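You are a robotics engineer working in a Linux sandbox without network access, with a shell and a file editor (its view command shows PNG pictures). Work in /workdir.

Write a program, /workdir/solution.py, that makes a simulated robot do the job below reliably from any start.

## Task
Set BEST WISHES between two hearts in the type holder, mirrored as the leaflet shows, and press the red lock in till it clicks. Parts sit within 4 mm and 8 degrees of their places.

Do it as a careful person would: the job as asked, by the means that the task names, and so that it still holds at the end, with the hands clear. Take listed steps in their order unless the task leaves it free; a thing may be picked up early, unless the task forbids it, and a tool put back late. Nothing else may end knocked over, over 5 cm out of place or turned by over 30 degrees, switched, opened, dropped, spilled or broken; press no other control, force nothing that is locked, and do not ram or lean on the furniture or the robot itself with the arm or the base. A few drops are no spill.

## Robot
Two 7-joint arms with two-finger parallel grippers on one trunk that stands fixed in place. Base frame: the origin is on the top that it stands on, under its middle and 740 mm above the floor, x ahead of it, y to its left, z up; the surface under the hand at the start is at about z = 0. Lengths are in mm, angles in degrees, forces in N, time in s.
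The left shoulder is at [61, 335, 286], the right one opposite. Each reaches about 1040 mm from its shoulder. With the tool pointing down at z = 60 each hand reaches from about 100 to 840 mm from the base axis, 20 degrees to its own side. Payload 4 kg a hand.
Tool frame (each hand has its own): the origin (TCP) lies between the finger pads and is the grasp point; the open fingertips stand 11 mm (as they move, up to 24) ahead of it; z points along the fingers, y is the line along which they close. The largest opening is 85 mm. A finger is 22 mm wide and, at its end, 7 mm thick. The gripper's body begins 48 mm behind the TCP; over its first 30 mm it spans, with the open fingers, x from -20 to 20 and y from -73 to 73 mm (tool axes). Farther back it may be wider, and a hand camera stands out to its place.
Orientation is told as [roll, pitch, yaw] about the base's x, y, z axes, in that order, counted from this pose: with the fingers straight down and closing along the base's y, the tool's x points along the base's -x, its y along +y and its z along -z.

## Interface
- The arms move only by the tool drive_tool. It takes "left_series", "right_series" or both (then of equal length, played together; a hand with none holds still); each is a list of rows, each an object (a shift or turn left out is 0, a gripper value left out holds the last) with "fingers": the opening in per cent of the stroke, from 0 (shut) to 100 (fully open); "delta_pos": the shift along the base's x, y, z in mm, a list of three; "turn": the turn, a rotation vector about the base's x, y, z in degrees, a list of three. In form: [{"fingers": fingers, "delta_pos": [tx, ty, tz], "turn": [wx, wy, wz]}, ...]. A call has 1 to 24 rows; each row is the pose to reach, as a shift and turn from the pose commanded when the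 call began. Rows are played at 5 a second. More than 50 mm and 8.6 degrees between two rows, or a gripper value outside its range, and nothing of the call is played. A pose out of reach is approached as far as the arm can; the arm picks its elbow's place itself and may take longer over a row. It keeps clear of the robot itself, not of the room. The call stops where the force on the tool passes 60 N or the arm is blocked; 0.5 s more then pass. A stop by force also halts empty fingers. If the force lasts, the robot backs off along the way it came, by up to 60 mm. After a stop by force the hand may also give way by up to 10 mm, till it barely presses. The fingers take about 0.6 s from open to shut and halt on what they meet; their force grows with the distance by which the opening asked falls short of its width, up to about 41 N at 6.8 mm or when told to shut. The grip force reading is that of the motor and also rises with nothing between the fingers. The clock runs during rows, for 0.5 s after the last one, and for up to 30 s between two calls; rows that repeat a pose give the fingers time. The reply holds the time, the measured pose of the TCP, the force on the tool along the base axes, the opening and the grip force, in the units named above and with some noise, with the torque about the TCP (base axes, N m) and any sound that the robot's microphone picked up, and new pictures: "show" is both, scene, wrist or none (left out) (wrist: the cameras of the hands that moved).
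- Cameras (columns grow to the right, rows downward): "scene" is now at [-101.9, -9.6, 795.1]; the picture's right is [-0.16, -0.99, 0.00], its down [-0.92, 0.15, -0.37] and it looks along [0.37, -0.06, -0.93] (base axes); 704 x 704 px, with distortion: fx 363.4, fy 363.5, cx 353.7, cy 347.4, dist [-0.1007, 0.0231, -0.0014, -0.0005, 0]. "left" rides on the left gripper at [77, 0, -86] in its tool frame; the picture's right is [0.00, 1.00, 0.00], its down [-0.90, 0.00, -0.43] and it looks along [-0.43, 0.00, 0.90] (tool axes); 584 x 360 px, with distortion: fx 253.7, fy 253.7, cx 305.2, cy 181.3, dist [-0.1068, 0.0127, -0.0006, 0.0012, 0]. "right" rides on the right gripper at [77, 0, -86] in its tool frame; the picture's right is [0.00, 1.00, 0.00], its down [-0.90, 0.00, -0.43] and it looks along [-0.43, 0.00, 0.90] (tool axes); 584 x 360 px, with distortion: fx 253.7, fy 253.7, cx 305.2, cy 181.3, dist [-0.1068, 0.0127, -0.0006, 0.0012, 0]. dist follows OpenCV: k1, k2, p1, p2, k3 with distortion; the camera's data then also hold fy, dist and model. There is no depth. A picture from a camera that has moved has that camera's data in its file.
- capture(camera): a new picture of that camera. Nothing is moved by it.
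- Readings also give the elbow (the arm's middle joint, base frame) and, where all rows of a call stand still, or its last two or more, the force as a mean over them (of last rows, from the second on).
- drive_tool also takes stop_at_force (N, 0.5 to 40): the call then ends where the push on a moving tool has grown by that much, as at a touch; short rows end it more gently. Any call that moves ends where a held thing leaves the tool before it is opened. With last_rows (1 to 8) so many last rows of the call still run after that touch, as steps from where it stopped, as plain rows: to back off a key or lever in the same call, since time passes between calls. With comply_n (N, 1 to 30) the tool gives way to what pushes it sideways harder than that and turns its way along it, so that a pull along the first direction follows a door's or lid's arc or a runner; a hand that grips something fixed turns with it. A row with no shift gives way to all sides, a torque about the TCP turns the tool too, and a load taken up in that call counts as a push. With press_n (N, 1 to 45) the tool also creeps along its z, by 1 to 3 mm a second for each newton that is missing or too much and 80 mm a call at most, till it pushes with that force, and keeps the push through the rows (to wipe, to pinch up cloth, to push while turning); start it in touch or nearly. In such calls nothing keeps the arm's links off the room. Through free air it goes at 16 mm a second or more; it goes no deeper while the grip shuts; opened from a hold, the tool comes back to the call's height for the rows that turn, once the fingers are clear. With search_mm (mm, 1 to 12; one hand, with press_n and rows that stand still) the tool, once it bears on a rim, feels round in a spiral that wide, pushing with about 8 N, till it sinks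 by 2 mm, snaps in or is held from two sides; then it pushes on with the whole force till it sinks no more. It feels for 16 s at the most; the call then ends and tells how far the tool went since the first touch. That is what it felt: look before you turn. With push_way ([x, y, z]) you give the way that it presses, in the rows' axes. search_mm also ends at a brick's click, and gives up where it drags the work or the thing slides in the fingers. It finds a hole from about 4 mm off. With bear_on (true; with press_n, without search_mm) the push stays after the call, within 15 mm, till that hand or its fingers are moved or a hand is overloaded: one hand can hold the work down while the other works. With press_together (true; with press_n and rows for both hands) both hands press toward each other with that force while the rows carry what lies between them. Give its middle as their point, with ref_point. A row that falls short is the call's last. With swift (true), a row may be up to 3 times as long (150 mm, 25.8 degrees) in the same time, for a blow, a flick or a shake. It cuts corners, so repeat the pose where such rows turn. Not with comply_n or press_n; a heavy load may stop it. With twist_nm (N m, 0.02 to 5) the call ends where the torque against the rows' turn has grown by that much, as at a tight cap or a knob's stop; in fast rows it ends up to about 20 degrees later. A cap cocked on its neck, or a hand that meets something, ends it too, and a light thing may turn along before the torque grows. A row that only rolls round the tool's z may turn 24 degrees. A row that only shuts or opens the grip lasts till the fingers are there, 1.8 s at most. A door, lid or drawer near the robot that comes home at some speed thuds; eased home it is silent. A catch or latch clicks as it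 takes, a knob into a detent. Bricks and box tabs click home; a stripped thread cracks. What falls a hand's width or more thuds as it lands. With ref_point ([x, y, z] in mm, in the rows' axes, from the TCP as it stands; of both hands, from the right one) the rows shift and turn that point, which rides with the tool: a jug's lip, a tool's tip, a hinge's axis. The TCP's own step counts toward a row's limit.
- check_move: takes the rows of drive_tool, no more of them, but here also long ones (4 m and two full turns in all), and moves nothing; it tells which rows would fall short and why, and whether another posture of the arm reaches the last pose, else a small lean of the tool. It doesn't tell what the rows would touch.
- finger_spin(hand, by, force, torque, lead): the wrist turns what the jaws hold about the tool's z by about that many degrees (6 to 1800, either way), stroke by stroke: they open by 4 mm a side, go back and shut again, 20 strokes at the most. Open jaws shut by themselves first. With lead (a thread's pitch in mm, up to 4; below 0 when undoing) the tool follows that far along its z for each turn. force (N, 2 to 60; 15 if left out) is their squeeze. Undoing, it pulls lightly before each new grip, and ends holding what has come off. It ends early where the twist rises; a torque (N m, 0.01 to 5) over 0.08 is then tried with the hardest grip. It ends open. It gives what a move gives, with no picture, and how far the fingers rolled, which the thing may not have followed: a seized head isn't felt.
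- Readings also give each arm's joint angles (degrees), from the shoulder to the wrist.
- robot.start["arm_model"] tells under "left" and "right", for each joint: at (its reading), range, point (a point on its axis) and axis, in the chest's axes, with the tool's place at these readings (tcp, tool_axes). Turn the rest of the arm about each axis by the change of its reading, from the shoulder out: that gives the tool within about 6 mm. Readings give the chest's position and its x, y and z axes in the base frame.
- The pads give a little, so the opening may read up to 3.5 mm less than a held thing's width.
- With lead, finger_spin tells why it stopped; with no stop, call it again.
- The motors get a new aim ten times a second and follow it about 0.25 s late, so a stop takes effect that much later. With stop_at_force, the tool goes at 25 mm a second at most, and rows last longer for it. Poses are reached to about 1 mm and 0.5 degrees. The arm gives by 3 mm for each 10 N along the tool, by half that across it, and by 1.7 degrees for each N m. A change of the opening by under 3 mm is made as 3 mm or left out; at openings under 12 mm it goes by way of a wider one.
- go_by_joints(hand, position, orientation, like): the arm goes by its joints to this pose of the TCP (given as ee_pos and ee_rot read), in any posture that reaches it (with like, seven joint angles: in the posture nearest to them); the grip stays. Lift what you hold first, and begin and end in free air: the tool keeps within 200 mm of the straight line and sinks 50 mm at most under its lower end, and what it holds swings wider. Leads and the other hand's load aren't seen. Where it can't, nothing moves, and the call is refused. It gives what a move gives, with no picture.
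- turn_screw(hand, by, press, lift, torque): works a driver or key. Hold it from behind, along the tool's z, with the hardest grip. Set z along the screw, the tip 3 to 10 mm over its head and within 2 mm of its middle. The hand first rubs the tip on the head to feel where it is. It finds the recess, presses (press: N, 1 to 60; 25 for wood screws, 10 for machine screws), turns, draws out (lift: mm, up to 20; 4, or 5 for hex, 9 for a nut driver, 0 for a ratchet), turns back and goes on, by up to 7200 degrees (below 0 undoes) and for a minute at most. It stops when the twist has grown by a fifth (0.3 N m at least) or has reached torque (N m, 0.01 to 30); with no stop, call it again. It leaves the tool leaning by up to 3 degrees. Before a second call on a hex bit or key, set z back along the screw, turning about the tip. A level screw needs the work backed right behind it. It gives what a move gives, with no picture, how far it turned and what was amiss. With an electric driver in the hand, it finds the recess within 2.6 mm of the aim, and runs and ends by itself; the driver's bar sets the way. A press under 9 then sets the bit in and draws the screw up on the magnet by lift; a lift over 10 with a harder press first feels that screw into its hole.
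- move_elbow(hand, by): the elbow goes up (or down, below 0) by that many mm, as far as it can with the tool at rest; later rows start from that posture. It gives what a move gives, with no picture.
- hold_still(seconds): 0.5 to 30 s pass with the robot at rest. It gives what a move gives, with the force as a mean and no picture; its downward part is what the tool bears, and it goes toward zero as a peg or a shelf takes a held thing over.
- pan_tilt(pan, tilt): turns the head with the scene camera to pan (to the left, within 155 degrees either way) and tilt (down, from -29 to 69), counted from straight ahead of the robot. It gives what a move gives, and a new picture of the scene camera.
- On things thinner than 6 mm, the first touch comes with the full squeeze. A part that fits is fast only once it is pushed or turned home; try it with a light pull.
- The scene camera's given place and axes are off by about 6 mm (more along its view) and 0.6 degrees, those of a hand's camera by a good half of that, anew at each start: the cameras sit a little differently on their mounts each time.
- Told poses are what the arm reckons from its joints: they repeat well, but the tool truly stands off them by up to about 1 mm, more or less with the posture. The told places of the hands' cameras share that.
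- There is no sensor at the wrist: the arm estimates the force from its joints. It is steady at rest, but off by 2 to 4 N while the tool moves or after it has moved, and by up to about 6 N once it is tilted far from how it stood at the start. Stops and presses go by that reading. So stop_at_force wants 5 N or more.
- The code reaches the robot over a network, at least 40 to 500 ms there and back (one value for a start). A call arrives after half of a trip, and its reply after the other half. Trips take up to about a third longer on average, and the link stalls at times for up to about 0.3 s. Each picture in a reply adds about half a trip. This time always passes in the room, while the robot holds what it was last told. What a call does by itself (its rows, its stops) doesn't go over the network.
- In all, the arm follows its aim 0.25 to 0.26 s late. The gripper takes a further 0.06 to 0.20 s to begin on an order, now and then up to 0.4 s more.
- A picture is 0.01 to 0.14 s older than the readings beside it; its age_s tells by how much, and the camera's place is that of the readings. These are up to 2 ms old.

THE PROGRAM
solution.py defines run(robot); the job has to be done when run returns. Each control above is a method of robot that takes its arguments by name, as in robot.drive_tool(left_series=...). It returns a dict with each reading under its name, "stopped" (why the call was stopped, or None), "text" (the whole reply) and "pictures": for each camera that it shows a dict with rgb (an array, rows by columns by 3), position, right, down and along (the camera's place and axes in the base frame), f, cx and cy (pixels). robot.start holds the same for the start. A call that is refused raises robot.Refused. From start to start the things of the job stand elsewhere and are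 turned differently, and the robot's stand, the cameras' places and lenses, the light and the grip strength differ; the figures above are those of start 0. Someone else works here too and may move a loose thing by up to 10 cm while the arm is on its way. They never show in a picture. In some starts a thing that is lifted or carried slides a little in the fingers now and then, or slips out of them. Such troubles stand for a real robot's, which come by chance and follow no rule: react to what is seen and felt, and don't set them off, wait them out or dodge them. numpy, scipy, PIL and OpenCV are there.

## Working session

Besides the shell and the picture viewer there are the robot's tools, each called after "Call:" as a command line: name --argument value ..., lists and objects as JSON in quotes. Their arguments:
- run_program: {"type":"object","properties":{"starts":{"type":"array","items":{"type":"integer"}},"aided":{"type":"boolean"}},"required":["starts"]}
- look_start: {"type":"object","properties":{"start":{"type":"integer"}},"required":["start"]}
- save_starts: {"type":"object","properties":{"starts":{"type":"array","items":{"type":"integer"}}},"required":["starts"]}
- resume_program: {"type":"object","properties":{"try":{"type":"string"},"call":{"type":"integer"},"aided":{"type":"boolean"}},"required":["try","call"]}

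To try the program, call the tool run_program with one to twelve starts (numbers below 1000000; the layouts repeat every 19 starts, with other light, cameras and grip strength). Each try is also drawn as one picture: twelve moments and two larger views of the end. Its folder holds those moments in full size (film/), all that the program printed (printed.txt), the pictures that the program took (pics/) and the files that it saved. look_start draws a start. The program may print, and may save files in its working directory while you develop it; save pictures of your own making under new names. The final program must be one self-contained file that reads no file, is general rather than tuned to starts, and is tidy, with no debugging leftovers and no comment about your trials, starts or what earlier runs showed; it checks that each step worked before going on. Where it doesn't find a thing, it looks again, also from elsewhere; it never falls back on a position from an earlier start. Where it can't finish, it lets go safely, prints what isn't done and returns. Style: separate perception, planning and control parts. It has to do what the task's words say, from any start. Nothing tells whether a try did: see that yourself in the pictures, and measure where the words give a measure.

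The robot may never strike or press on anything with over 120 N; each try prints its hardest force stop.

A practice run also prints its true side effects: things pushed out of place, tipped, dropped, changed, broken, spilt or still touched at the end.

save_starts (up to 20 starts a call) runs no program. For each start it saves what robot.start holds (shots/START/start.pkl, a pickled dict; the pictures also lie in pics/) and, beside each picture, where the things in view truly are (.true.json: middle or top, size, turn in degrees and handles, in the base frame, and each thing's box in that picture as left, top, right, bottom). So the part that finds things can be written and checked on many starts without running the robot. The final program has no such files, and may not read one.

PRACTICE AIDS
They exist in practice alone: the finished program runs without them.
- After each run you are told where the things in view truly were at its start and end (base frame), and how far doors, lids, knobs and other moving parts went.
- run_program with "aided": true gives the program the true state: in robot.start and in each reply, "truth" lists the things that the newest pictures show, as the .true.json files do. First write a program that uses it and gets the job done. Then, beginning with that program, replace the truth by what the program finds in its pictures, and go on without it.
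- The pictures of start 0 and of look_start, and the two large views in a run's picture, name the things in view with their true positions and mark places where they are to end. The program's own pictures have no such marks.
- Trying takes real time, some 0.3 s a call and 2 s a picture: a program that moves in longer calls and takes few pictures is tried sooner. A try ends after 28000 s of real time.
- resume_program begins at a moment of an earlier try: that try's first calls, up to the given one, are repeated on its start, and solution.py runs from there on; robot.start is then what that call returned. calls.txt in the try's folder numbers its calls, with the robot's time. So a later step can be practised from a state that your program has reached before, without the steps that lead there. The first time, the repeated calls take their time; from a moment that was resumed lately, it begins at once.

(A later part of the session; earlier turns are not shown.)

```bash
cd /workdir && sed -n 1,420p src/b_perception.py
```

```text
# ======================================================================================
# Perception
# ======================================================================================

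SURE, LIKELY = 0.9, 0.8     # the correlations from which a shape counts as found, and as seen again
ON_PLANE = (0, 1, 5)        # the freedoms of a thing that rests on something: x, y and yaw


def camera_pose(picture):
    u, _, vt = np.linalg.svd(np.array([picture[k] for k in ("right", "down", "along")], float).T)
    pose = shift(*picture["position"])
    pose[:3, :3] = u @ vt
    return pose


class View:
    """A picture with its camera. mount is how the camera truly sits against its told pose."""

    def __init__(self, picture, mount=None):
        self.told = camera_pose(picture)
        self.pose = self.told if mount is None else self.told @ mount
        self.focal = np.array([picture["f"], picture.get("fy", picture["f"])])
        self.middle = np.array([picture["cx"], picture["cy"]])
        self.dist = picture.get("dist", np.zeros(5))
        self.rgb = np.asarray(picture["rgb"], np.float32)
        red, green, blue = cv2.split(self.rgb)
        self.gold = green - blue
        self.chroma = np.dstack([red - green, green - blue]) / (red + green + blue + 40)[..., None]
        self.clear = np.zeros(self.gold.shape, np.uint8)
        self.clear[3:-3, 3:-3] = 1

    def project(self, points):
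        local = (np.asarray(points, float) - self.pose[:3, 3]) @ self.pose[:3, :3]
        depth = np.maximum(local[..., 2], 0.4 * np.hypot(local[..., 0], local[..., 1]) + 1e-6)
        x, y = local[..., 0] / depth, local[..., 1] / depth
        k1, k2, p1, p2, k3 = self.dist
        r2 = x * x + y * y
        gain = 1 + r2 * (k1 + r2 * (k2 + r2 * k3))
        bent = np.stack([x * gain + 2 * p1 * x * y + p2 * (r2 + 2 * x * x),
                         y * gain + p1 * (r2 + 2 * y * y) + 2 * p2 * x * y], -1)
        return bent * self.focal + self.middle

    def point_at(self, pixel, height):
        """The point at this height that a pixel shows."""
        bent = ((pixel - self.middle) / self.focal).reshape(1, 1, 2)
        ray = self.pose[:3, :3] @ np.append(cv2.undistortPoints(bent, np.eye(3), np.array(self.dist)), 1)
        return self.pose[:3, 3] + ray * (height - self.pose[2, 3]) / min(ray[2], -0.01)

    def cover(self, blocks, margin):
        """The pixels that blocks cover, with a margin of some pixels."""
        covered = np.zeros_like(self.clear)
        for body in blocks:
            points = apply(body, lattice(*[np.linspace(-1, 1, 5)] * 3))
            hull = cv2.convexHull(np.round(self.project(points)).astype(np.int32))
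            cv2.fillConvexPoly(covered, hull, 1)
            cv2.polylines(covered, [hull], True, 1, 2 * margin + 1)
        return covered > 0

    def hide(self, blocks):
        self.clear[self.cover(blocks, 2)] = 0

    def shows(self, points):
        return sample(self.clear, self.project(points)[None], cv2.INTER_NEAREST)[0] > 0


def sample(image, pixels, how=cv2.INTER_LINEAR):
    return cv2.remap(image, pixels.astype(np.float32), None, how, borderMode=cv2.BORDER_REPLICATE)


def sample_finely(image, pixels):
    return map_coordinates(image, [pixels[..., 1], pixels[..., 0]], float, order=1, mode="nearest")


def standardised(values):
    centred = values.ravel() - values.mean()
    return centred / (np.linalg.norm(centred) + 1e-9)


def varied(pose, freedoms, values):
    six = np.zeros(6)
    six[list(freedoms)] = values[:len(freedoms)]
    return pose @ twist(six)


# ---- coarse search -------------------------------------------------------------------

def search(view, image, templates, centre, reach, step, yaws, least):
    """Look for level patterns in the plane through centre.

    Gives (score, name, pose) of each match that correlates by least or more, the best first.
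    """
    grid = plane_grid(reach, reach, step)
    pixels_per_step = step * view.focal[0] / (view.pose[2, 3] - centre[2])
    image = cv2.GaussianBlur(image, (0, 0), 0.4 * pixels_per_step)
    matches = []
    for yaw in yaws:
        frame = level(*centre, yaw)
        top_view = sample(image, view.project(apply(frame, grid)))
        for name, template in templates.items():
            scores = cv2.matchTemplate(top_view, template, cv2.TM_CCOEFF_NORMED)
            peaks = (scores >= least) & (scores < 0.999) & (scores == cv2.dilate(scores, np.ones((9, 9))))
            for row, column in zip(*np.nonzero(peaks)):
                point = grid[row + template.shape[0] // 2, column + template.shape[1] // 2]
                matches.append((float(scores[row, column]), name, frame @ shift(*point)))
    matches.sort(key=lambda match: -match[0])
    return [match for match in matches if view.shows([match[2][:3, 3]])[0]]


def painted(half_x, half_y, step, patches):
    """A template of chroma: coloured rectangles on the table's pink."""
    grid = plane_grid(half_x, half_y, step)
    template = np.tile(np.float32([0.12, 0.01]), grid.shape[:2] + (1,))
    for rectangle, chroma in patches:
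        cover = expit(-outside_rectangle(rectangle, grid) / (0.4 * step))[..., None]
        template += cover * (np.float32(chroma) - template)
    return template


def spot_holder(view, near, reach, count):
    """The rough pose of the holder with count pieces in it, or None."""
    line = (SLOT[1] - sum(WIDTH[kind] for kind in LINE[:count]), SLOT[1], -13, 13)
    template = painted(128, 38, 2.5, [(HOLDER_TOP, (-0.01, -0.02)), (LABEL, (0.06, 0.17)),
                                      (RED_MARK, (0.35, 0.0)), (line, (0.07, 0.09))])
    matches = search(view, view.chroma, {"holder": template}, (*near, RIM_Z), reach, 2.5,
                     range(0, 360, 3), 0.6)
    return matches[0][2] @ shift(z=-RIM_Z) if matches else None


def spot_cases(view, near, reach, step=4.0, yaws=range(-180, 0, 4)):
    """The poses of the type cases, good to about a step."""
    template = painted(137, 95, step, [(CASE, (0.14, 0.12)), (FELT, (-0.06, 0.04))])
    muted = np.minimum(view.chroma, np.float32([0.15, 0.1]))
    cases = []
    for _, _, pose in search(view, muted, {"case": template}, (*near, FELT_Z + 2), reach, step, yaws, 0.7):
        if all(distance(pose, case) > 130 for case in cases):
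            cases.append(pose @ shift(z=-pose[2, 3]))
    return cases[:2]


def spot_leaflet(view, near, reach):
    """The rough pose of the middle of the leaflet's foot, with y to its back, or None."""
    sheet = (-LEAFLET_HALF_WIDTH, LEAFLET_HALF_WIDTH, 0, 100)
    template = painted(LEAFLET_HALF_WIDTH + 70, 45, 4, [(sheet, (0.04, 0.06))])
    matches = search(view, view.chroma, {"leaflet": template}, (*near, 0), reach, 4,
                     range(-150, -29, 2), 0.55)
    return matches[0][2] if matches else None


# ---- the holder's edges --------------------------------------------------------------

@lru_cache(None)
def holder_edges():
    """Points on the edges of the holder's top, their directions, their outward normals and
    the way in which the colour changes outward."""
    rows = []
    for (x0, x1, y0, y1), colour, ends_only in (
            (HOLDER_TOP, (1, -1, 0), False), (LABEL, (-0.5, -0.5, 1), False),
            (RED_MARK, (-1, 1, 0), False), (SLOT, (0.33, 0.33, 0.33), True)):
        for y in np.arange(y0 + 1.5, y1 - 1, 1.0):
            rows += [[(x, y, RIM_Z), (0, 1, 0), (out, 0, 0), colour] for x, out in ((x0, -1), (x1, 1))]
        for x in () if ends_only else np.arange(x0 + 1.5, x1 - 1, 1.5):
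            rows += [[(x, y, RIM_Z), (1, 0, 0), (0, out, 0), colour] for y, out in ((y0, -1), (y1, 1))]
    return np.array(rows, float).transpose(1, 0, 2)


class EdgeMatch:
    """Where a view shows the holder's edges, within reach pixels of where a pose puts them."""

    def __init__(self, view, pose, reach):
        edges = holder_edges()
        points, directions, outward, colours = edges[:, view.shows(apply(pose, edges[0]))]
        self.view, self.expected = view, len(points)
        self.points, self.pixels, self.normals = points, np.zeros((0, 2)), np.zeros((0, 2))
        if not self.expected:
            return
        pixels = view.project(apply(pose, points))
        normals = (view.project(apply(pose, points + 0.1 * directions)) - pixels)[:, ::-1] * (1, -1)
        eye = apply(inverse(pose), view.pose[:3, 3])
        wall_shows = (((eye - points) * outward).sum(1) > 10) & (outside_rectangle(HOLDER_TOP, points) > -0.1)
        colours = np.where(wall_shows[:, None], (0.2, -0.5, -0.5), colours)
        outward = view.project(apply(pose, points + 0.1 * outward)) - pixels
        normals *= (np.sign((normals * outward).sum(1)) / np.linalg.norm(normals, axis=1))[:, None]
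        steps = np.arange(-reach - 1, reach + 1.01, 0.25)
        strips = sample(view.rgb, pixels[:, None] + steps[:, None] * normals[:, None], cv2.INTER_CUBIC)
        rise = ((strips[:, 8:] - strips[:, :-8]) * colours[:, None]).sum(2)
        peak = rise[:, 1:-1].argmax(1) + 1
        before, top, after = (rise[np.arange(len(peak)), peak + k] for k in (-1, 0, 1))
        found = (top > 10) & (top > before) & (top > after)
        offsets = steps[peak + 4] + 0.125 * (before - after) / np.minimum(before - 2 * top + after, -1e-6)
        self.points, self.normals = points[found], normals[found]
        self.pixels = (pixels + offsets[:, None] * normals)[found]

    def errors(self, pose):
        return ((self.view.project(apply(pose, self.points)) - self.pixels) * self.normals).sum(1)

    def confirms(self, pose):
        """Whether most edges lie where the pose puts them, enough to fix it along the slot too."""
        good = np.abs(self.errors(pose)) < 1.0
        fixing = good & (np.abs(self.errors(pose @ shift(x=5))) > 1.5)
        return good.sum() > max(50, 0.55 * self.expected) and fixing.sum() >= 7


def fit_holder(view, guess, reaches=(6, 3, 2)):
    """The holder's exact pose near a guess, or None if its edges are not there."""
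    pose = guess
    for reach in reaches:
        match = EdgeMatch(view, pose, reach)
        fit = least_squares(lambda v: np.r_[match.errors(varied(pose, ON_PLANE, v)), 0.02 * v],
                            np.zeros(3), loss="soft_l1", f_scale=0.3)
        pose = varied(pose, ON_PLANE, fit.x)
    return pose if match.confirms(pose) else None


def fit_mount(views, guess):
    """Find how a hand's camera truly sits from several views of the resting holder.

    Gives the mount and the holder's pose, or None if the views do not agree.
    """
    def errors(values):
        for view in views:
            view.pose = view.told @ twist(values[3:])
        holder = varied(guess, ON_PLANE, values)
        return np.concatenate([match.errors(holder) for match in matches]
                              + [values[3:6] * 0.05, values[6:] * 0.5])

    values = np.zeros(9)
    for reach in (16, 10, 6, 3, 2):
        matches = [EdgeMatch(view, varied(guess, ON_PLANE, values), reach) for view in views]
        values = least_squares(errors, values, loss="soft_l1", f_scale=0.3).x
        errors(values)
    holder = varied(guess, ON_PLANE, values)
    return (twist(values[3:]), holder) if all(match.confirms(holder) for match in matches) else None


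# ---- the pieces ----------------------------------------------------------------------

@lru_cache(None)
def top_pattern(kind, step):
    """Points of a piece's top and how far each lies outside the part that stands out in colour."""
    if kind in (SPACE, LOCK):
        x, y = (WIDTH[kind] / 2, BODY_DEPTH / 2) if kind == SPACE else (CAP_WIDTH / 2, CAP_DEPTH / 2)
        grid = plane_grid(x + 3, y + 3, step)
        return grid, outside_rectangle((-x, x, -y, y), grid)
    grid = plane_grid(WIDTH[kind] / 2, BODY_DEPTH / 2 - 1, step)
    return grid, outside_relief(kind, grid)


def fit_pattern(view, pattern, pose, freedoms):
    """Fit a flat golden pattern to a view. Gives its pose and its correlation."""
    points, outside = pattern

    def errors(values):
        seen = sample_finely(view.gold, view.project(apply(varied(pose, freedoms, values), points)))
        model = expit((values[-2] - outside) / (0.35 * np.exp(values[-1])))
        return np.r_[standardised(seen) - standardised(model), 0.003 * values[:-2],
                     0.2 * values[-2], 0.05 * values[-1]]

    fit = least_squares(errors, np.zeros(len(freedoms) + 2), max_nfev=30, ftol=1e-4)
    return varied(pose, freedoms, fit.x), 1 - fit.cost


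@lru_cache(None)
def cap_points():
    """Points on the rounded corners of the lock's cap."""
    x, y = CAP_WIDTH / 2 - CAP_RADIUS, CAP_DEPTH / 2 - CAP_RADIUS
    ways = lattice((0, 0.5, 1), (0, 0.5, 1), (0, 0.5, 1))[1:]
    ways *= CAP_RADIUS / np.linalg.norm(ways, axis=1)[:, None]
    centres = lattice((-x, x), (-y, y), (BODY_HEIGHT + CAP_RADIUS, LOCK_HEIGHT - CAP_RADIUS))
    return np.concatenate([c + ways * s for c, s in zip(centres, lattice((-1, 1), (-1, 1), (-1, 1)))])


def outside_hull(corners, pixels):
    """How far pixels lie outside the convex hull of corners; below 0 inside it."""
    hull = corners[cv2.convexHull(corners.astype(np.float32), returnPoints=False)[:, 0]]
    normals = (np.roll(hull, -1, 0) - hull)[:, ::-1] * (1, -1)
    normals /= np.linalg.norm(normals, axis=1)[:, None] + 1e-12
    return (pixels @ normals.T - (hull * normals).sum(1)).max(-1)


def pixels_around(corners, margin):
    low, high = np.floor(corners.min(0) - margin), np.ceil(corners.max(0) + margin)
    pixels = np.mgrid[low[0]:high[0] + 1, low[1]:high[1] + 1].reshape(2, -1).T
    return pixels[outside_hull(corners, pixels) < margin]


def fit_cap(view, pose, freedoms):
    """Fit the outline of the lock's red cap to a view. Gives the lock's pose and the correlation."""
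    def errors(values):
        outline = view.project(apply(varied(pose, freedoms, values), cap_points()))
        return np.r_[seen - standardised(expit(-outside_hull(outline, pixels) / 0.6)), 0.003 * values]

    for _ in range(2):
        pixels = pixels_around(view.project(apply(pose, cap_points())), 7)
        seen = standardised(np.clip(sample_finely(view.chroma[..., 0], pixels), 0.16, 0.3))
        fit = least_squares(errors, np.zeros(len(freedoms)), max_nfev=20, ftol=1e-4)
        pose = varied(pose, freedoms, fit.x)
    return pose, 1 - fit.cost


def fit_piece(view, kind, guess, freedoms=ON_PLANE):
    if kind == LOCK:
        return Piece(kind, *fit_cap(view, guess, freedoms))
    top = shift(z=height_of(kind))
    pose, score = fit_pattern(view, top_pattern(kind, 0.4), guess @ top, freedoms)
    return Piece(kind, pose @ inverse(top), score)


def find_pieces(view, kinds, centre, reach):
    """The pieces of these kinds that stand upright on the level of centre, within reach of it."""
    fitted = []
    for height in {height_of(kind) for kind in kinds}:
        templates = {kind: expit(-top_pattern(kind, 0.8)[1] / 0.5).astype(np.float32)
                     for kind in kinds if height_of(kind) == height}
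        image = view.chroma[..., 0].copy() if LOCK in templates else view.gold
        tried = {kind: [] for kind in templates}
        for _, kind, pose in search(view, image, templates, np.add(centre, (0, 0, height)), reach + 14,
                                    0.8, range(0, 360, 10), 0.7):
            period = 180 if kind in TWO_WAY else 360
            if len(tried[kind]) < 10 and not any(
                    distance(pose, other) < 6 and abs(wrap(yaw_of(pose) - yaw_of(other), period)) < 35
                    for other in tried[kind]):
                tried[kind].append(pose)
                fitted.append(fit_piece(view, kind, pose @ shift(z=-height)))
    pieces = []
    for piece in sorted(fitted, key=lambda piece: -piece.score):
        if piece.score >= SURE and all(distance(piece.pose, other.pose) > 9 for other in pieces):
            pieces.append(piece)
    return pieces



def squared_to(case, piece):
    """A piece that looks the same turned round, taken to stand the way its case does."""
    period = 90 if piece.kind == LOCK else 180 if piece.kind in TWO_WAY else 360
    off = yaw_of(piece.pose) - yaw_of(case)
    return replace(piece, pose=piece.pose @ turn(z=wrap(off, period) - off))


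def stands_in_place(view, piece):
    seen = fit_piece(view, piece.kind, piece.pose)
    return seen.score >= 0.6 and distance(seen.pose, piece.pose) < 3.5 and angle(seen.pose, piece.pose) < 8


# ---- pieces that have fallen ---------------------------------------------------------

def tints(view):
    """How much yellower and how much redder than the table each pixel is."""
    red, green, blue = cv2.split(cv2.GaussianBlur(view.rgb, (0, 0), 0.8))
    yellowness, redness = (green - blue) / (green + blue + 10), (red - green) / (red + green + 10)
    table = (redness > 0.08) & (yellowness < 0.1) & (green > 50)
    if table.sum() < 500:
        return yellowness - 0.02, redness - 0.15
    return yellowness - np.median(yellowness[table]), redness - np.median(redness[table])


def odd_spots(view, known):
    """Places where the view shows brass or red that none of the known blocks accounts for."""
    yellowness, redness = tints(view)
    unexplained = (view.clear > 0) & ~view.cover(known["pieces"], 3) & ~view.cover(known["marks"], 3)
    odd = unexplained & ((yellowness > np.where(view.cover(known["wood"], 5), 0.28, 0.13)) | (redness > 0.15))
    odd = cv2.morphologyEx(odd.astype(np.uint8), cv2.MORPH_CLOSE, np.ones((3, 3)))
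    odd = cv2.morphologyEx(odd, cv2.MORPH_OPEN, np.ones((3, 3)))
    _, _, stats, middles = cv2.connectedComponentsWithStats(odd)
    return [view.point_at(middle, 15) for middle, area in zip(middles[1:], stats[1:, cv2.CC_STAT_AREA])
            if 35 < area < 4000]


def blend_weights(points):
    """The weights that make points of the unit cube from its corners."""
    return np.prod(1 + points[..., None, :] * CUBE, -1).reshape(-1, 8).astype(np.float32) / 8


SPREAD = np.linspace(-0.8, 0.8, 5)
ON_FACES = blend_weights(np.array([np.roll(lattice([1], SPREAD, SPREAD), k, 1) for k in range(3)]))
ON_EDGES = blend_weights(np.array([np.roll(lattice(SPREAD, [y], [z]), k, 1)
                                   for k in range(3) for y, z in ((1, 1), (1, -1), (-1, 1))]))


class BoxEvidence:
    """What one view has to say for boxes of brass, steel or red plastic."""

    def __init__(self, view, known):
        self.view = view
        yellowness, redness = tints(view)
        telling = (view.clear > 0) & ~view.cover(known["pieces"], 1)
        plain = telling & ~view.cover(known["marks"], 1)
        tone = np.log(cv2.GaussianBlur(view.rgb, (0, 0), 1.0) + 8)
        self.slopes = [cv2.Sobel(tone, cv2.CV_32F, *way, scale=1 / 8) for way in ((1, 0), (0, 1))]
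        self.telling = telling.astype(np.float32)
        brass = np.clip((yellowness - 0.2) / 0.08, -1, 1)
        red = np.clip((redness - 0.1) / 0.06, -1, 1)
        lettered = (np.interp(yellowness, (0.02, 0.12, 0.21, 0.31), (0, 1, 1, -1))
                    + np.clip(np.hypot(*self.slopes)[..., 1] / 0.05 - 1, -1, 1))
        looks = {"brass": brass, "red": red, "lettered": lettered, "steel": -np.maximum(brass, red).clip(0)}
        self.maps = {look: (likeness * plain).astype(np.float32) for look, likeness in looks.items()}

    def support(self, blocks, sides, top):
        """For each block, the evidence for it and the most that there could be, in pixels."""
        eye = np.linalg.solve(blocks, np.broadcast_to(self.view.pose[:, 3:], (len(blocks), 4, 1)))[:, :3, 0]
        corners = (CUBE * np.sign(eye)[:, None]) @ blocks[:, :3, :3].swapaxes(1, 2) + blocks[:, None, :3, 3]
        corners = self.view.project(corners).astype(np.float32)
        facing = np.abs(eye) > 1

        pixels = ON_FACES @ corners
        values = sample(self.maps[sides], pixels).reshape(-1, 3, 25)
        values[:, 2] = np.where(eye[:, 2:] > 0, sample(self.maps[top], pixels[:, 50:]), values[:, 2])
        pixels = pixels.reshape(-1, 3, 25, 2)
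        u, v = pixels[:, :, 4] - pixels[:, :, 0], pixels[:, :, 20] - pixels[:, :, 0]
        areas = np.abs(u[..., 0] * v[..., 1] - u[..., 1] * v[..., 0]) / 0.64 * facing

        pixels = ON_EDGES @ corners
        spans = pixels[:, 4::5] - pixels[:, ::5]
        along = np.repeat(unit(spans), 5, 1)
        slope = sample(self.slopes[0], pixels) * along[..., 1:] - sample(self.slopes[1], pixels) * along[..., :1]
        slope = np.linalg.norm(slope, axis=-1)
        sharp = ((slope / (slope + 0.1) - 0.35) * sample(self.telling, pixels)).reshape(-1, 9, 5).mean(2)
        first, second = np.roll(facing, -1, 1), np.roll(facing, -2, 1)
        lengths = 20 * np.linalg.norm(spans, axis=-1) * np.stack([first | second, first, second], -1).reshape(-1, 9)
        return np.array([(areas * values.mean(2)).sum(1) + (lengths * sharp).sum(1),
                         areas.sum(1) * (sides != "steel") + 0.4 * lengths.sum(1)])
```

```bash
cd /workdir && sed -n 420,460p src/b_perception.py; cat src/c_planning.py
```

```text
                         areas.sum(1) * (sides != "steel") + 0.4 * lengths.sum(1)])


def parts_of(kind):
    """A piece's blocks around the middle of its body, with the looks of their sides and tops."""
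    body = np.diag([WIDTH[kind] / 2, BODY_DEPTH / 2, BODY_HEIGHT / 2, 1])
    if kind == LOCK:
        half = (LOCK_HEIGHT - BODY_HEIGHT) / 2
        cap = shift(z=BODY_HEIGHT / 2 + half) @ np.diag([CAP_WIDTH / 2 - 0.6, CAP_DEPTH / 2 - 0.6, half, 1])
        return [(body, "steel", "steel"), (cap, "red", "red")]
    if kind == SPACE:
        return [(body, "brass", "brass")]
    return [(body @ block(-1, 1, -1, 1, -1, 1.06), "brass", "lettered")]


def fit_fallen(evidence, kind, near):
    """Fit a piece, lying any way near a point, to several views: from each of a cube's 24 turns,
    try poses at random around the best so far, ever more closely."""
    def support(poses):
        return sum(view.support(poses @ part, sides, top) for view in evidence for part, sides, top in parts_of(kind))

    random = np.random.default_rng(0)
    best = np.array([level(*near, yaw) @ axes for yaw in (0, 45) for axes in CUBE_TURNS])
    for scale, keep in zip(np.geomspace(8, 0.12, 30), np.linspace(54, -10, 30)):
        count = max(60, 400 // len(best))
        tried = np.repeat(best, count, 0)
        noise = random.normal(size=(len(tried), 6)) * scale * (1, 1, 0.8, 2, 2, 4)
        noise[:, 3:5] *= random.random((len(tried), 1)) < (0.2 if scale > 5 else 0.7)
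        noise[::count] = 0
        tried[:, :3, 3] += noise[:, :3]
        tried[:, :3, :3] = Rotation.from_rotvec(noise[:, 3:], degrees=True).as_matrix() @ tried[:, :3, :3]
        tried[1:25] = best[0] @ np.array(CUBE_TURNS)
        scores = support(tried)[0].reshape(len(best), count)
        best = tried.reshape(len(best), count, 4, 4)[np.arange(len(best)), scores.argmax(1)]
        best = best[np.argsort(-scores.max(1))[:max(round(keep), 2)]]
    found, most = support(best[:1])[:, 0]
    return found, Piece(kind, best[0] @ shift(z=-BODY_HEIGHT / 2), found / most)


# ======================================================================================
# Planning
# ======================================================================================

SIDES = {"left": 1, "right": -1}
UPPER_ARM, FOREARM, HAND_LENGTH = 421.0, 314.0, 310.0
LEAST_REACH, MOST_REACH = 250.0, 715.0      # from the shoulder to the wrist
GRIP_DEPTH = 9.5            # how far the pads reach down a piece's body
CLEAR_Z = 45.0              # a carried piece's foot passes over all others at this height
TIP_IN = 10.0               # how far a piece leans as its foot enters the slot
TIP_UP_PITCH = -27.0        # how the tool leans to take a fallen piece that it turns by 90 degrees


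# ---- what is where -------------------------------------------------------------------

def place_of(index):
    """A piece's place in the holder's frame."""
    widths = [WIDTH[kind] + 0.15 for kind in LINE]
    return shift(SLOT[1] - sum(widths[:index]) - widths[index] / 2, 0, FLOOR_Z)


@dataclass
class World:
    """What is known of the things: stock holds the loose pieces, count tells how many are set."""
    posts: list = field(default_factory=list)
    holder: np.ndarray = None
    leaflet: np.ndarray = None
    cases: list = field(default_factory=list)
    stock: list = field(default_factory=list)
    count: int = 0

    def line(self):
        return [Piece(kind, self.holder @ place_of(index)) for index, kind in enumerate(LINE[:self.count])]

    def missing(self):
        """The kinds of the pieces that are neither set nor found."""
        return Counter(LINE[self.count:] + SPARES) - Counter(piece.kind for piece in self.stock)

    def tall_blocks(self):
        return self.posts + ([] if self.leaflet is None else [self.leaflet @ LEAFLET_BLOCK])

    def without(self, piece):
        return replace(self, stock=[other for other in self.stock if other is not piece])

    def blocks(self):
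        """Everything on the table."""
        pieces = [piece.body for piece in self.stock + self.line()]
        trays = [self.holder @ HOLDER_BLOCKS] + [case @ CASE_BLOCKS for case in self.cases]
        return np.concatenate([self.tall_blocks() + pieces] + trays)

    def coloured_blocks(self):
        """The known things that look like brass or red, by how like a piece they look."""
        marks = [self.holder @ block(*mark, RIM_Z, RIM_Z + 0.5) for mark in (LABEL, RED_MARK)]
        wood = [self.holder @ HOLDER_BLOCKS[-1]] + [case @ wall for case in self.cases for wall in CASE_BLOCKS[1:]]
        return {"pieces": [piece.body for piece in self.stock + self.line()], "marks": marks, "wood": wood}

    def free_spots(self):
        """Bare places of the table between the things, with room for the fingers."""
        things = [post[:2, 3] for post in self.tall_blocks()]
        things += [point[:2] for case in self.cases for point in apply(case @ CASE_BLOCKS[0], CUBE)]
        things += [self.holder[:2, 3]]
        spots = lattice(range(160, 620, 20), range(-500, 501, 20), [0])
        spots = spots[outside_hull(np.array(things), spots[:, :2]) < 0]
        blocks = self.blocks()
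        room = np.array([gap_between([shift(*spot)], blocks) for spot in spots])
        return spots[room >= min(45, np.sort(room)[-12])]


# ---- the arms' reach -----------------------------------------------------------------

class Reach:
    """A simple model of an arm with its elbow up, to choose among poses of the tool."""

    def __init__(self, side, shoulder):
        self.sign, self.shoulder = SIDES[side], shoulder

    def span(self, tool):
        return apply(tool, (0, 0, -HAND_LENGTH)) - self.shoulder

    def slack_yaw(self, tool):
        x, y, _ = self.span(tool)
        return self.sign * 175 + math.degrees(math.atan2(y, x))

    def unwound_yaw(self, tool):
        """The tool's yaw with as many whole turns as leave the wrist least wound."""
        return self.slack_yaw(tool) + wrap(yaw_of(tool) - self.slack_yaw(tool))

    def strain(self, *tools):
        """How near the worst of these poses takes a joint to its limit: 1 at the limit."""
        shares = []
        for tool in tools:
            span = self.span(tool)
            length = np.linalg.norm(span)
            across = unit(np.cross((0, 0, 1), span))
            cosine = min((FOREARM ** 2 + length ** 2 - UPPER_ARM ** 2) / (2 * FOREARM * length), 1)
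            forearm = (cosine * span - math.sqrt(max(1 - cosine ** 2, 0)) * np.cross(span, across)) / length
            hinge = unit(np.cross(forearm, tool[:3, 2]))
            shares += [((2 * length - LEAST_REACH - MOST_REACH) / (MOST_REACH - LEAST_REACH)) ** 4,
                       abs(angle_about(forearm, across, hinge)) / 125,
                       abs(angle_about(hinge, forearm, tool[:3, 2])) / 110,
                       abs(angle_about(tool[:3, 2], hinge, -tool[:3, 1])) / 160,
                       abs(wrap(yaw_of(tool) - self.slack_yaw(tool))) / 165]
        return max(shares)

    def eased_out(self, tool):
        """The pose, shifted away from the shoulder if the arm cannot fold far enough for it."""
        x, y, z = self.span(tool)
        lack = math.sqrt(max((LEAST_REACH + 1) ** 2 - z * z, 0)) - math.hypot(x, y)
        return shift(*max(lack, 0) * unit((x, y))) @ tool

    def route(self, start, yaw, end, obstacles, pace):
        """Poses from start to end, bowed back and up as far as it takes to pass tall obstacles."""
        ways = []
        for bow in ((0, 0, 0), (-60, 0, 20), (60, 0, 20), (-120, 0, 60), (120, 0, 60)):
            way = eased_way(start, end, self.unwound_yaw(end) - yaw, pace, bow)
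            way = [self.eased_out(pose) for pose in way[:-1]] + [end]
            gaps = [gap_between(pose @ hand_blocks(STROKE_OF_JAWS), obstacles) for pose in way]
            if min(gaps) >= min(15, gaps[0], gaps[-1]):
                return way
            ways.append((min(gaps), way))
        return max(ways, key=lambda entry: entry[0])[1]


def eased_way(start, end, yaw_change, pace, bow=(0, 0, 0)):
    """Poses from start to end, eased at both ends, at most pace mm apart."""
    lean = turn_between(turn(z=yaw_change) @ start, end)
    length = distance(start, end) + 2 * np.linalg.norm(bow)
    steps = max(2, math.ceil(1.5 * max(length / pace, math.hypot(yaw_change, *lean) / 8.3)))
    poses = []
    for t in np.arange(1, steps + 1) / steps:
        share = t * t * (3 - 2 * t)
        pose = turn(z=(share - 1) * yaw_change) @ turn(*(share * lean)) @ turn(z=yaw_change) @ start
        pose[:3, 3] = start[:3, 3] + share * (end[:3, 3] - start[:3, 3] + 4 * (1 - share) * np.array(bow))
        poses.append(pose)
    return poses


def in_steps(start, poses, pace):
    """The poses, with more between those that lie over pace mm or a row's turn apart."""
    steps = []
    for a, b in zip([start, *poses], poses):
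        count = max(1, math.ceil(max(distance(a, b) / pace, angle(a, b) / 8.5)))
        for share in np.arange(1, count + 1) / count:
            pose = turn(*share * turn_between(a, b)) @ a
            pose[:3, 3] = a[:3, 3] + share * (b[:3, 3] - a[:3, 3])
            steps.append(pose)
    return steps


# ---- looking -------------------------------------------------------------------------

def looking_at(point, yaw, pitch, sight):
    """The tool's pose that has a point at sight in the tool's own frame."""
    return level(*point, yaw) @ turn(y=pitch) @ POINT_DOWN @ shift(*-np.array(sight, float))


def overviews(point, yaws):
    """Poses from which the camera sees about a case's area around a point."""
    return [looking_at((*point[:2], 0), yaw, 0, (38, 0, 140)) for yaw in yaws]


def side_views(point, yaw):
    """Poses from which the camera sees a point closely and aslant, the better first."""
    return [looking_at((*point[:2], 14), yaw + off, pitch, sight) for off in (0, 20, -20, 35, -35)
            for pitch, sight in ((-25, (20, 0, 48)), (-12, (-15, 0, 50)), (0, (-45, 0, 50)))]


def calibration_views(holder):
    return [holder @ level(x, y, z, yaw) @ POINT_DOWN
            for x, y, z, yaw in ((0, 30, 110, 90), (-40, 0, 75, 0), (40, 0, 75, 180), (0, -35, 80, -90))]


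# ---- gripping and carrying -----------------------------------------------------------

@dataclass(eq=False)
class Grip:
    """A way to take a piece: the tool's pose, the width between the pads and the opening before."""
    tool: np.ndarray
    span: float
    opening: float
    rise: float

    @property
    def above(self):
        """The pose from which the fingers slide down along the gripped faces."""
        closing = self.tool[:3, 1]
        up = np.array([0, 0, 1]) - closing[2] * closing
        return shift(*up / up[2] * self.rise) @ self.tool


def fitted_grip(piece, tool, span, blocks):
    """The grip at this pose with the widest opening that there is room for, or None."""
    rise = max(CLEAR_Z - apply(piece.body, CUBE)[:, 2].min(), 28)
    for play, margin in ((15, 2.0), (9, 1.0), (5, 0.4)):
        if gap_between(tool @ hand_blocks(round(span + play)), [TABLE_BLOCK, *blocks]) >= margin:
            return Grip(tool, span, span + play, rise)
    return None


def setting_hold(kind, way):
    """The tool's pose in the frame of a piece that is to be set, turned by way (0 or 180).

    The pads are wider than a piece, so they end just short of the face that meets its neighbour.
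    """
    return level(WIDTH[kind] / 2 - 1.0 - PAD_HALF_WIDTH, 0, BODY_HEIGHT - GRIP_DEPTH + TIP_AHEAD,
                 way) @ POINT_DOWN


class Entry:
    """The poses of a piece, in the holder's frame, on its way into the slot.

    The slot has less play than the arm, so the piece leans: its foot comes down on one rim with
    its lower edge in the slot, that edge goes over to the wall, and the piece rights itself.
    """

    def __init__(self, index, side, room=2.5):
        self.side, self.place = side, place_of(index)
        place_x, half = self.place[0, 3], WIDTH[LINE[index]] / 2
        self.x = max(place_x - room, SLOT[0] + half + 1.3)
        self.high, self.low = (shift(min(self.x, place_x - 2.5), 0, z) for z in (CLEAR_Z, RIM_Z + 7))
        self.on_rim = self.on_edge(4.0, (2 * SLOT[3] - 4.0) * math.tan(math.radians(TIP_IN)), TIP_IN)

    def on_edge(self, from_wall, depth, lean):
        return (shift(self.x, self.side * (SLOT[3] - from_wall), RIM_Z - depth) @ turn(x=-self.side * lean)
                @ shift(y=-self.side * BODY_DEPTH / 2))

    def to_rim(self):
        return [shift(z=z) @ self.on_rim for z in (9, 9, 7, 5, 4, 3, 2, 1, 0, -1, -2, -3, -4, -4, -4)]

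    def from_rim(self):
        righting = ((4.0, 1.8, 1), (2.6, 1.8, 1), (1.3, 1.8, 1), (0, 2, 1), (-0.2, 2, 0.65),
                    (-0.3, 2, 0.3), (-0.3, 2.5, 0))
        return ([self.on_edge(from_wall, depth, share * TIP_IN) for from_wall, depth, share in righting]
                + [shift(self.x, 0, FLOOR_Z + z) for z in (3, 1.5)]
                + [shift(z=z) @ self.place for z in (1.5, 1.5, -0.3)])


def ways_to_set(reaches, world, piece):
    """(strain, reach, grip, side of the slot) for each way to take a piece straight to its place,
    the easiest first."""
    ways = []
    for way in (0, 180) if piece.upright else ():
        hold = setting_hold(piece.kind, way)
        grip = fitted_grip(piece, piece.pose @ hold, BODY_DEPTH, world.without(piece).blocks())
        for reach, side in itertools.product(reaches, (1, -1)) if grip else ():
            entry = Entry(world.count, side)
            ends = [world.holder @ pose @ hold for pose in (entry.place, entry.on_rim)]
            ways.append((reach.strain(grip.tool, *ends), reach, grip, side))
    return sorted((way for way in ways if way[0] < 1), key=lambda way: way[0])


def pinched_area(hold, half_x, half_z):
    """How much of a face the pad covers."""
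    face = lattice(np.arange(0.5 - half_x, half_x), [0], np.arange(0.5 - half_z, half_z))
    x, _, z = apply(inverse(hold), face).T
    return np.sum((np.abs(x) < PAD_HALF_WIDTH) & (z < TIP_AHEAD))


def holds_on(piece):
    """The ways to hold a piece however it lies, the better first.

    Each is (whether it is given a quarter turn toward upright, the tool's pose, the width between
    the pads, the piece's pose over the spot where it is put down).
    """
    middle = piece.pose @ shift(z=height_of(piece.kind) / 2)
    holds = []
    for axes in CUBE_TURNS:
        frame = middle @ axes
        if frame[2, 2] < 0.65:
            continue
        half_x, half_y, half_z = np.abs(axes[:3, :3]).T @ np.diag(body_of(piece.kind))[:3]
        styles = [(False, pitch, x) for pitch in (0, 15, -15, 30, 45) for x in (0, 7, -7)]
        styles += [(True, TIP_UP_PITCH, half_x - 2.2 - PAD_HALF_WIDTH * math.cos(math.radians(TIP_UP_PITCH)))]
        for (tips, pitch, x), over_foot in itertools.product(styles, (2.2, 6.5, 10)):
            z = over_foot - half_z + PAD_HALF_WIDTH * abs(math.sin(math.radians(pitch)))
            hold = shift(x, 0, z) @ turn(y=pitch) @ shift(z=TIP_AHEAD) @ POINT_DOWN
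            rest = (shift(z=half_x) @ turn(y=90) if tips else shift(z=half_z)) @ inverse(axes)
            gain = round(rest[2, 2] - axes[2, 2])
            if pinched_area(hold, half_x, half_z) >= (35 if tips else 60) and (gain > 0) == tips:
                effort = abs(pitch) + 3 * abs(x) + 3 * abs(over_foot - 4) - 60 * frame[2, 2] - 1000 * tips
                holds.append((effort, tips, frame @ hold, 2 * half_y, turn(z=-yaw_of(rest)) @ rest))
    return [hold[1:] for hold in sorted(holds, key=lambda hold: hold[0])]


def is_handy(reaches, world, piece):
    """Whether an arm can set a piece from where it is, or turn it up if it lies."""
    if piece.upright:
        return piece.kind in SPARES or any(way[0] < 0.85 for way in ways_to_set(reaches, world, piece))
    return any(reach.strain(tool) < 0.8 for tips, tool, _, _ in holds_on(piece) if tips for reach in reaches)


def ways_to_shift(reaches, world, piece, home=None):
    """Yield (reach, grip, goal) for ways to take a piece to its home, or else to a free spot where
    it is handier. A fallen piece is given a quarter turn toward upright where that can be done."""
    spots = sorted(world.free_spots(), key=lambda spot: np.linalg.norm(spot - piece.pose[:3, 3]))
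    goals = [[level(*spot, yaw) for yaw in range(0, 360, 30)] for spot in spots] if home is None else [[home]]
    rest_of_world = world.without(piece)
    blocks = rest_of_world.blocks()
    for _, tool, span, rest in holds_on(piece):
        hold = rest @ inverse(piece.pose) @ tool
        for reach in sorted(reaches, key=lambda reach: reach.strain(tool)):
            grip = reach.strain(tool) < 1 and fitted_grip(piece, tool, span, blocks)
            for choices in goals if grip else ():
                goal = min(choices, key=lambda goal: reach.strain(goal @ hold))
                if (reach.strain(goal @ hold) < (0.8 if home is None else 1)
                        and gap_between(goal @ hold @ hand_blocks(round(span + 10)), blocks) > 1
                        and is_handy(reaches, rest_of_world, Piece(piece.kind, goal @ rest))):
                    yield reach, grip, goal @ rest
                    goals.sort(key=lambda choices: distance(choices[0], goal) < 60)
                    break
```

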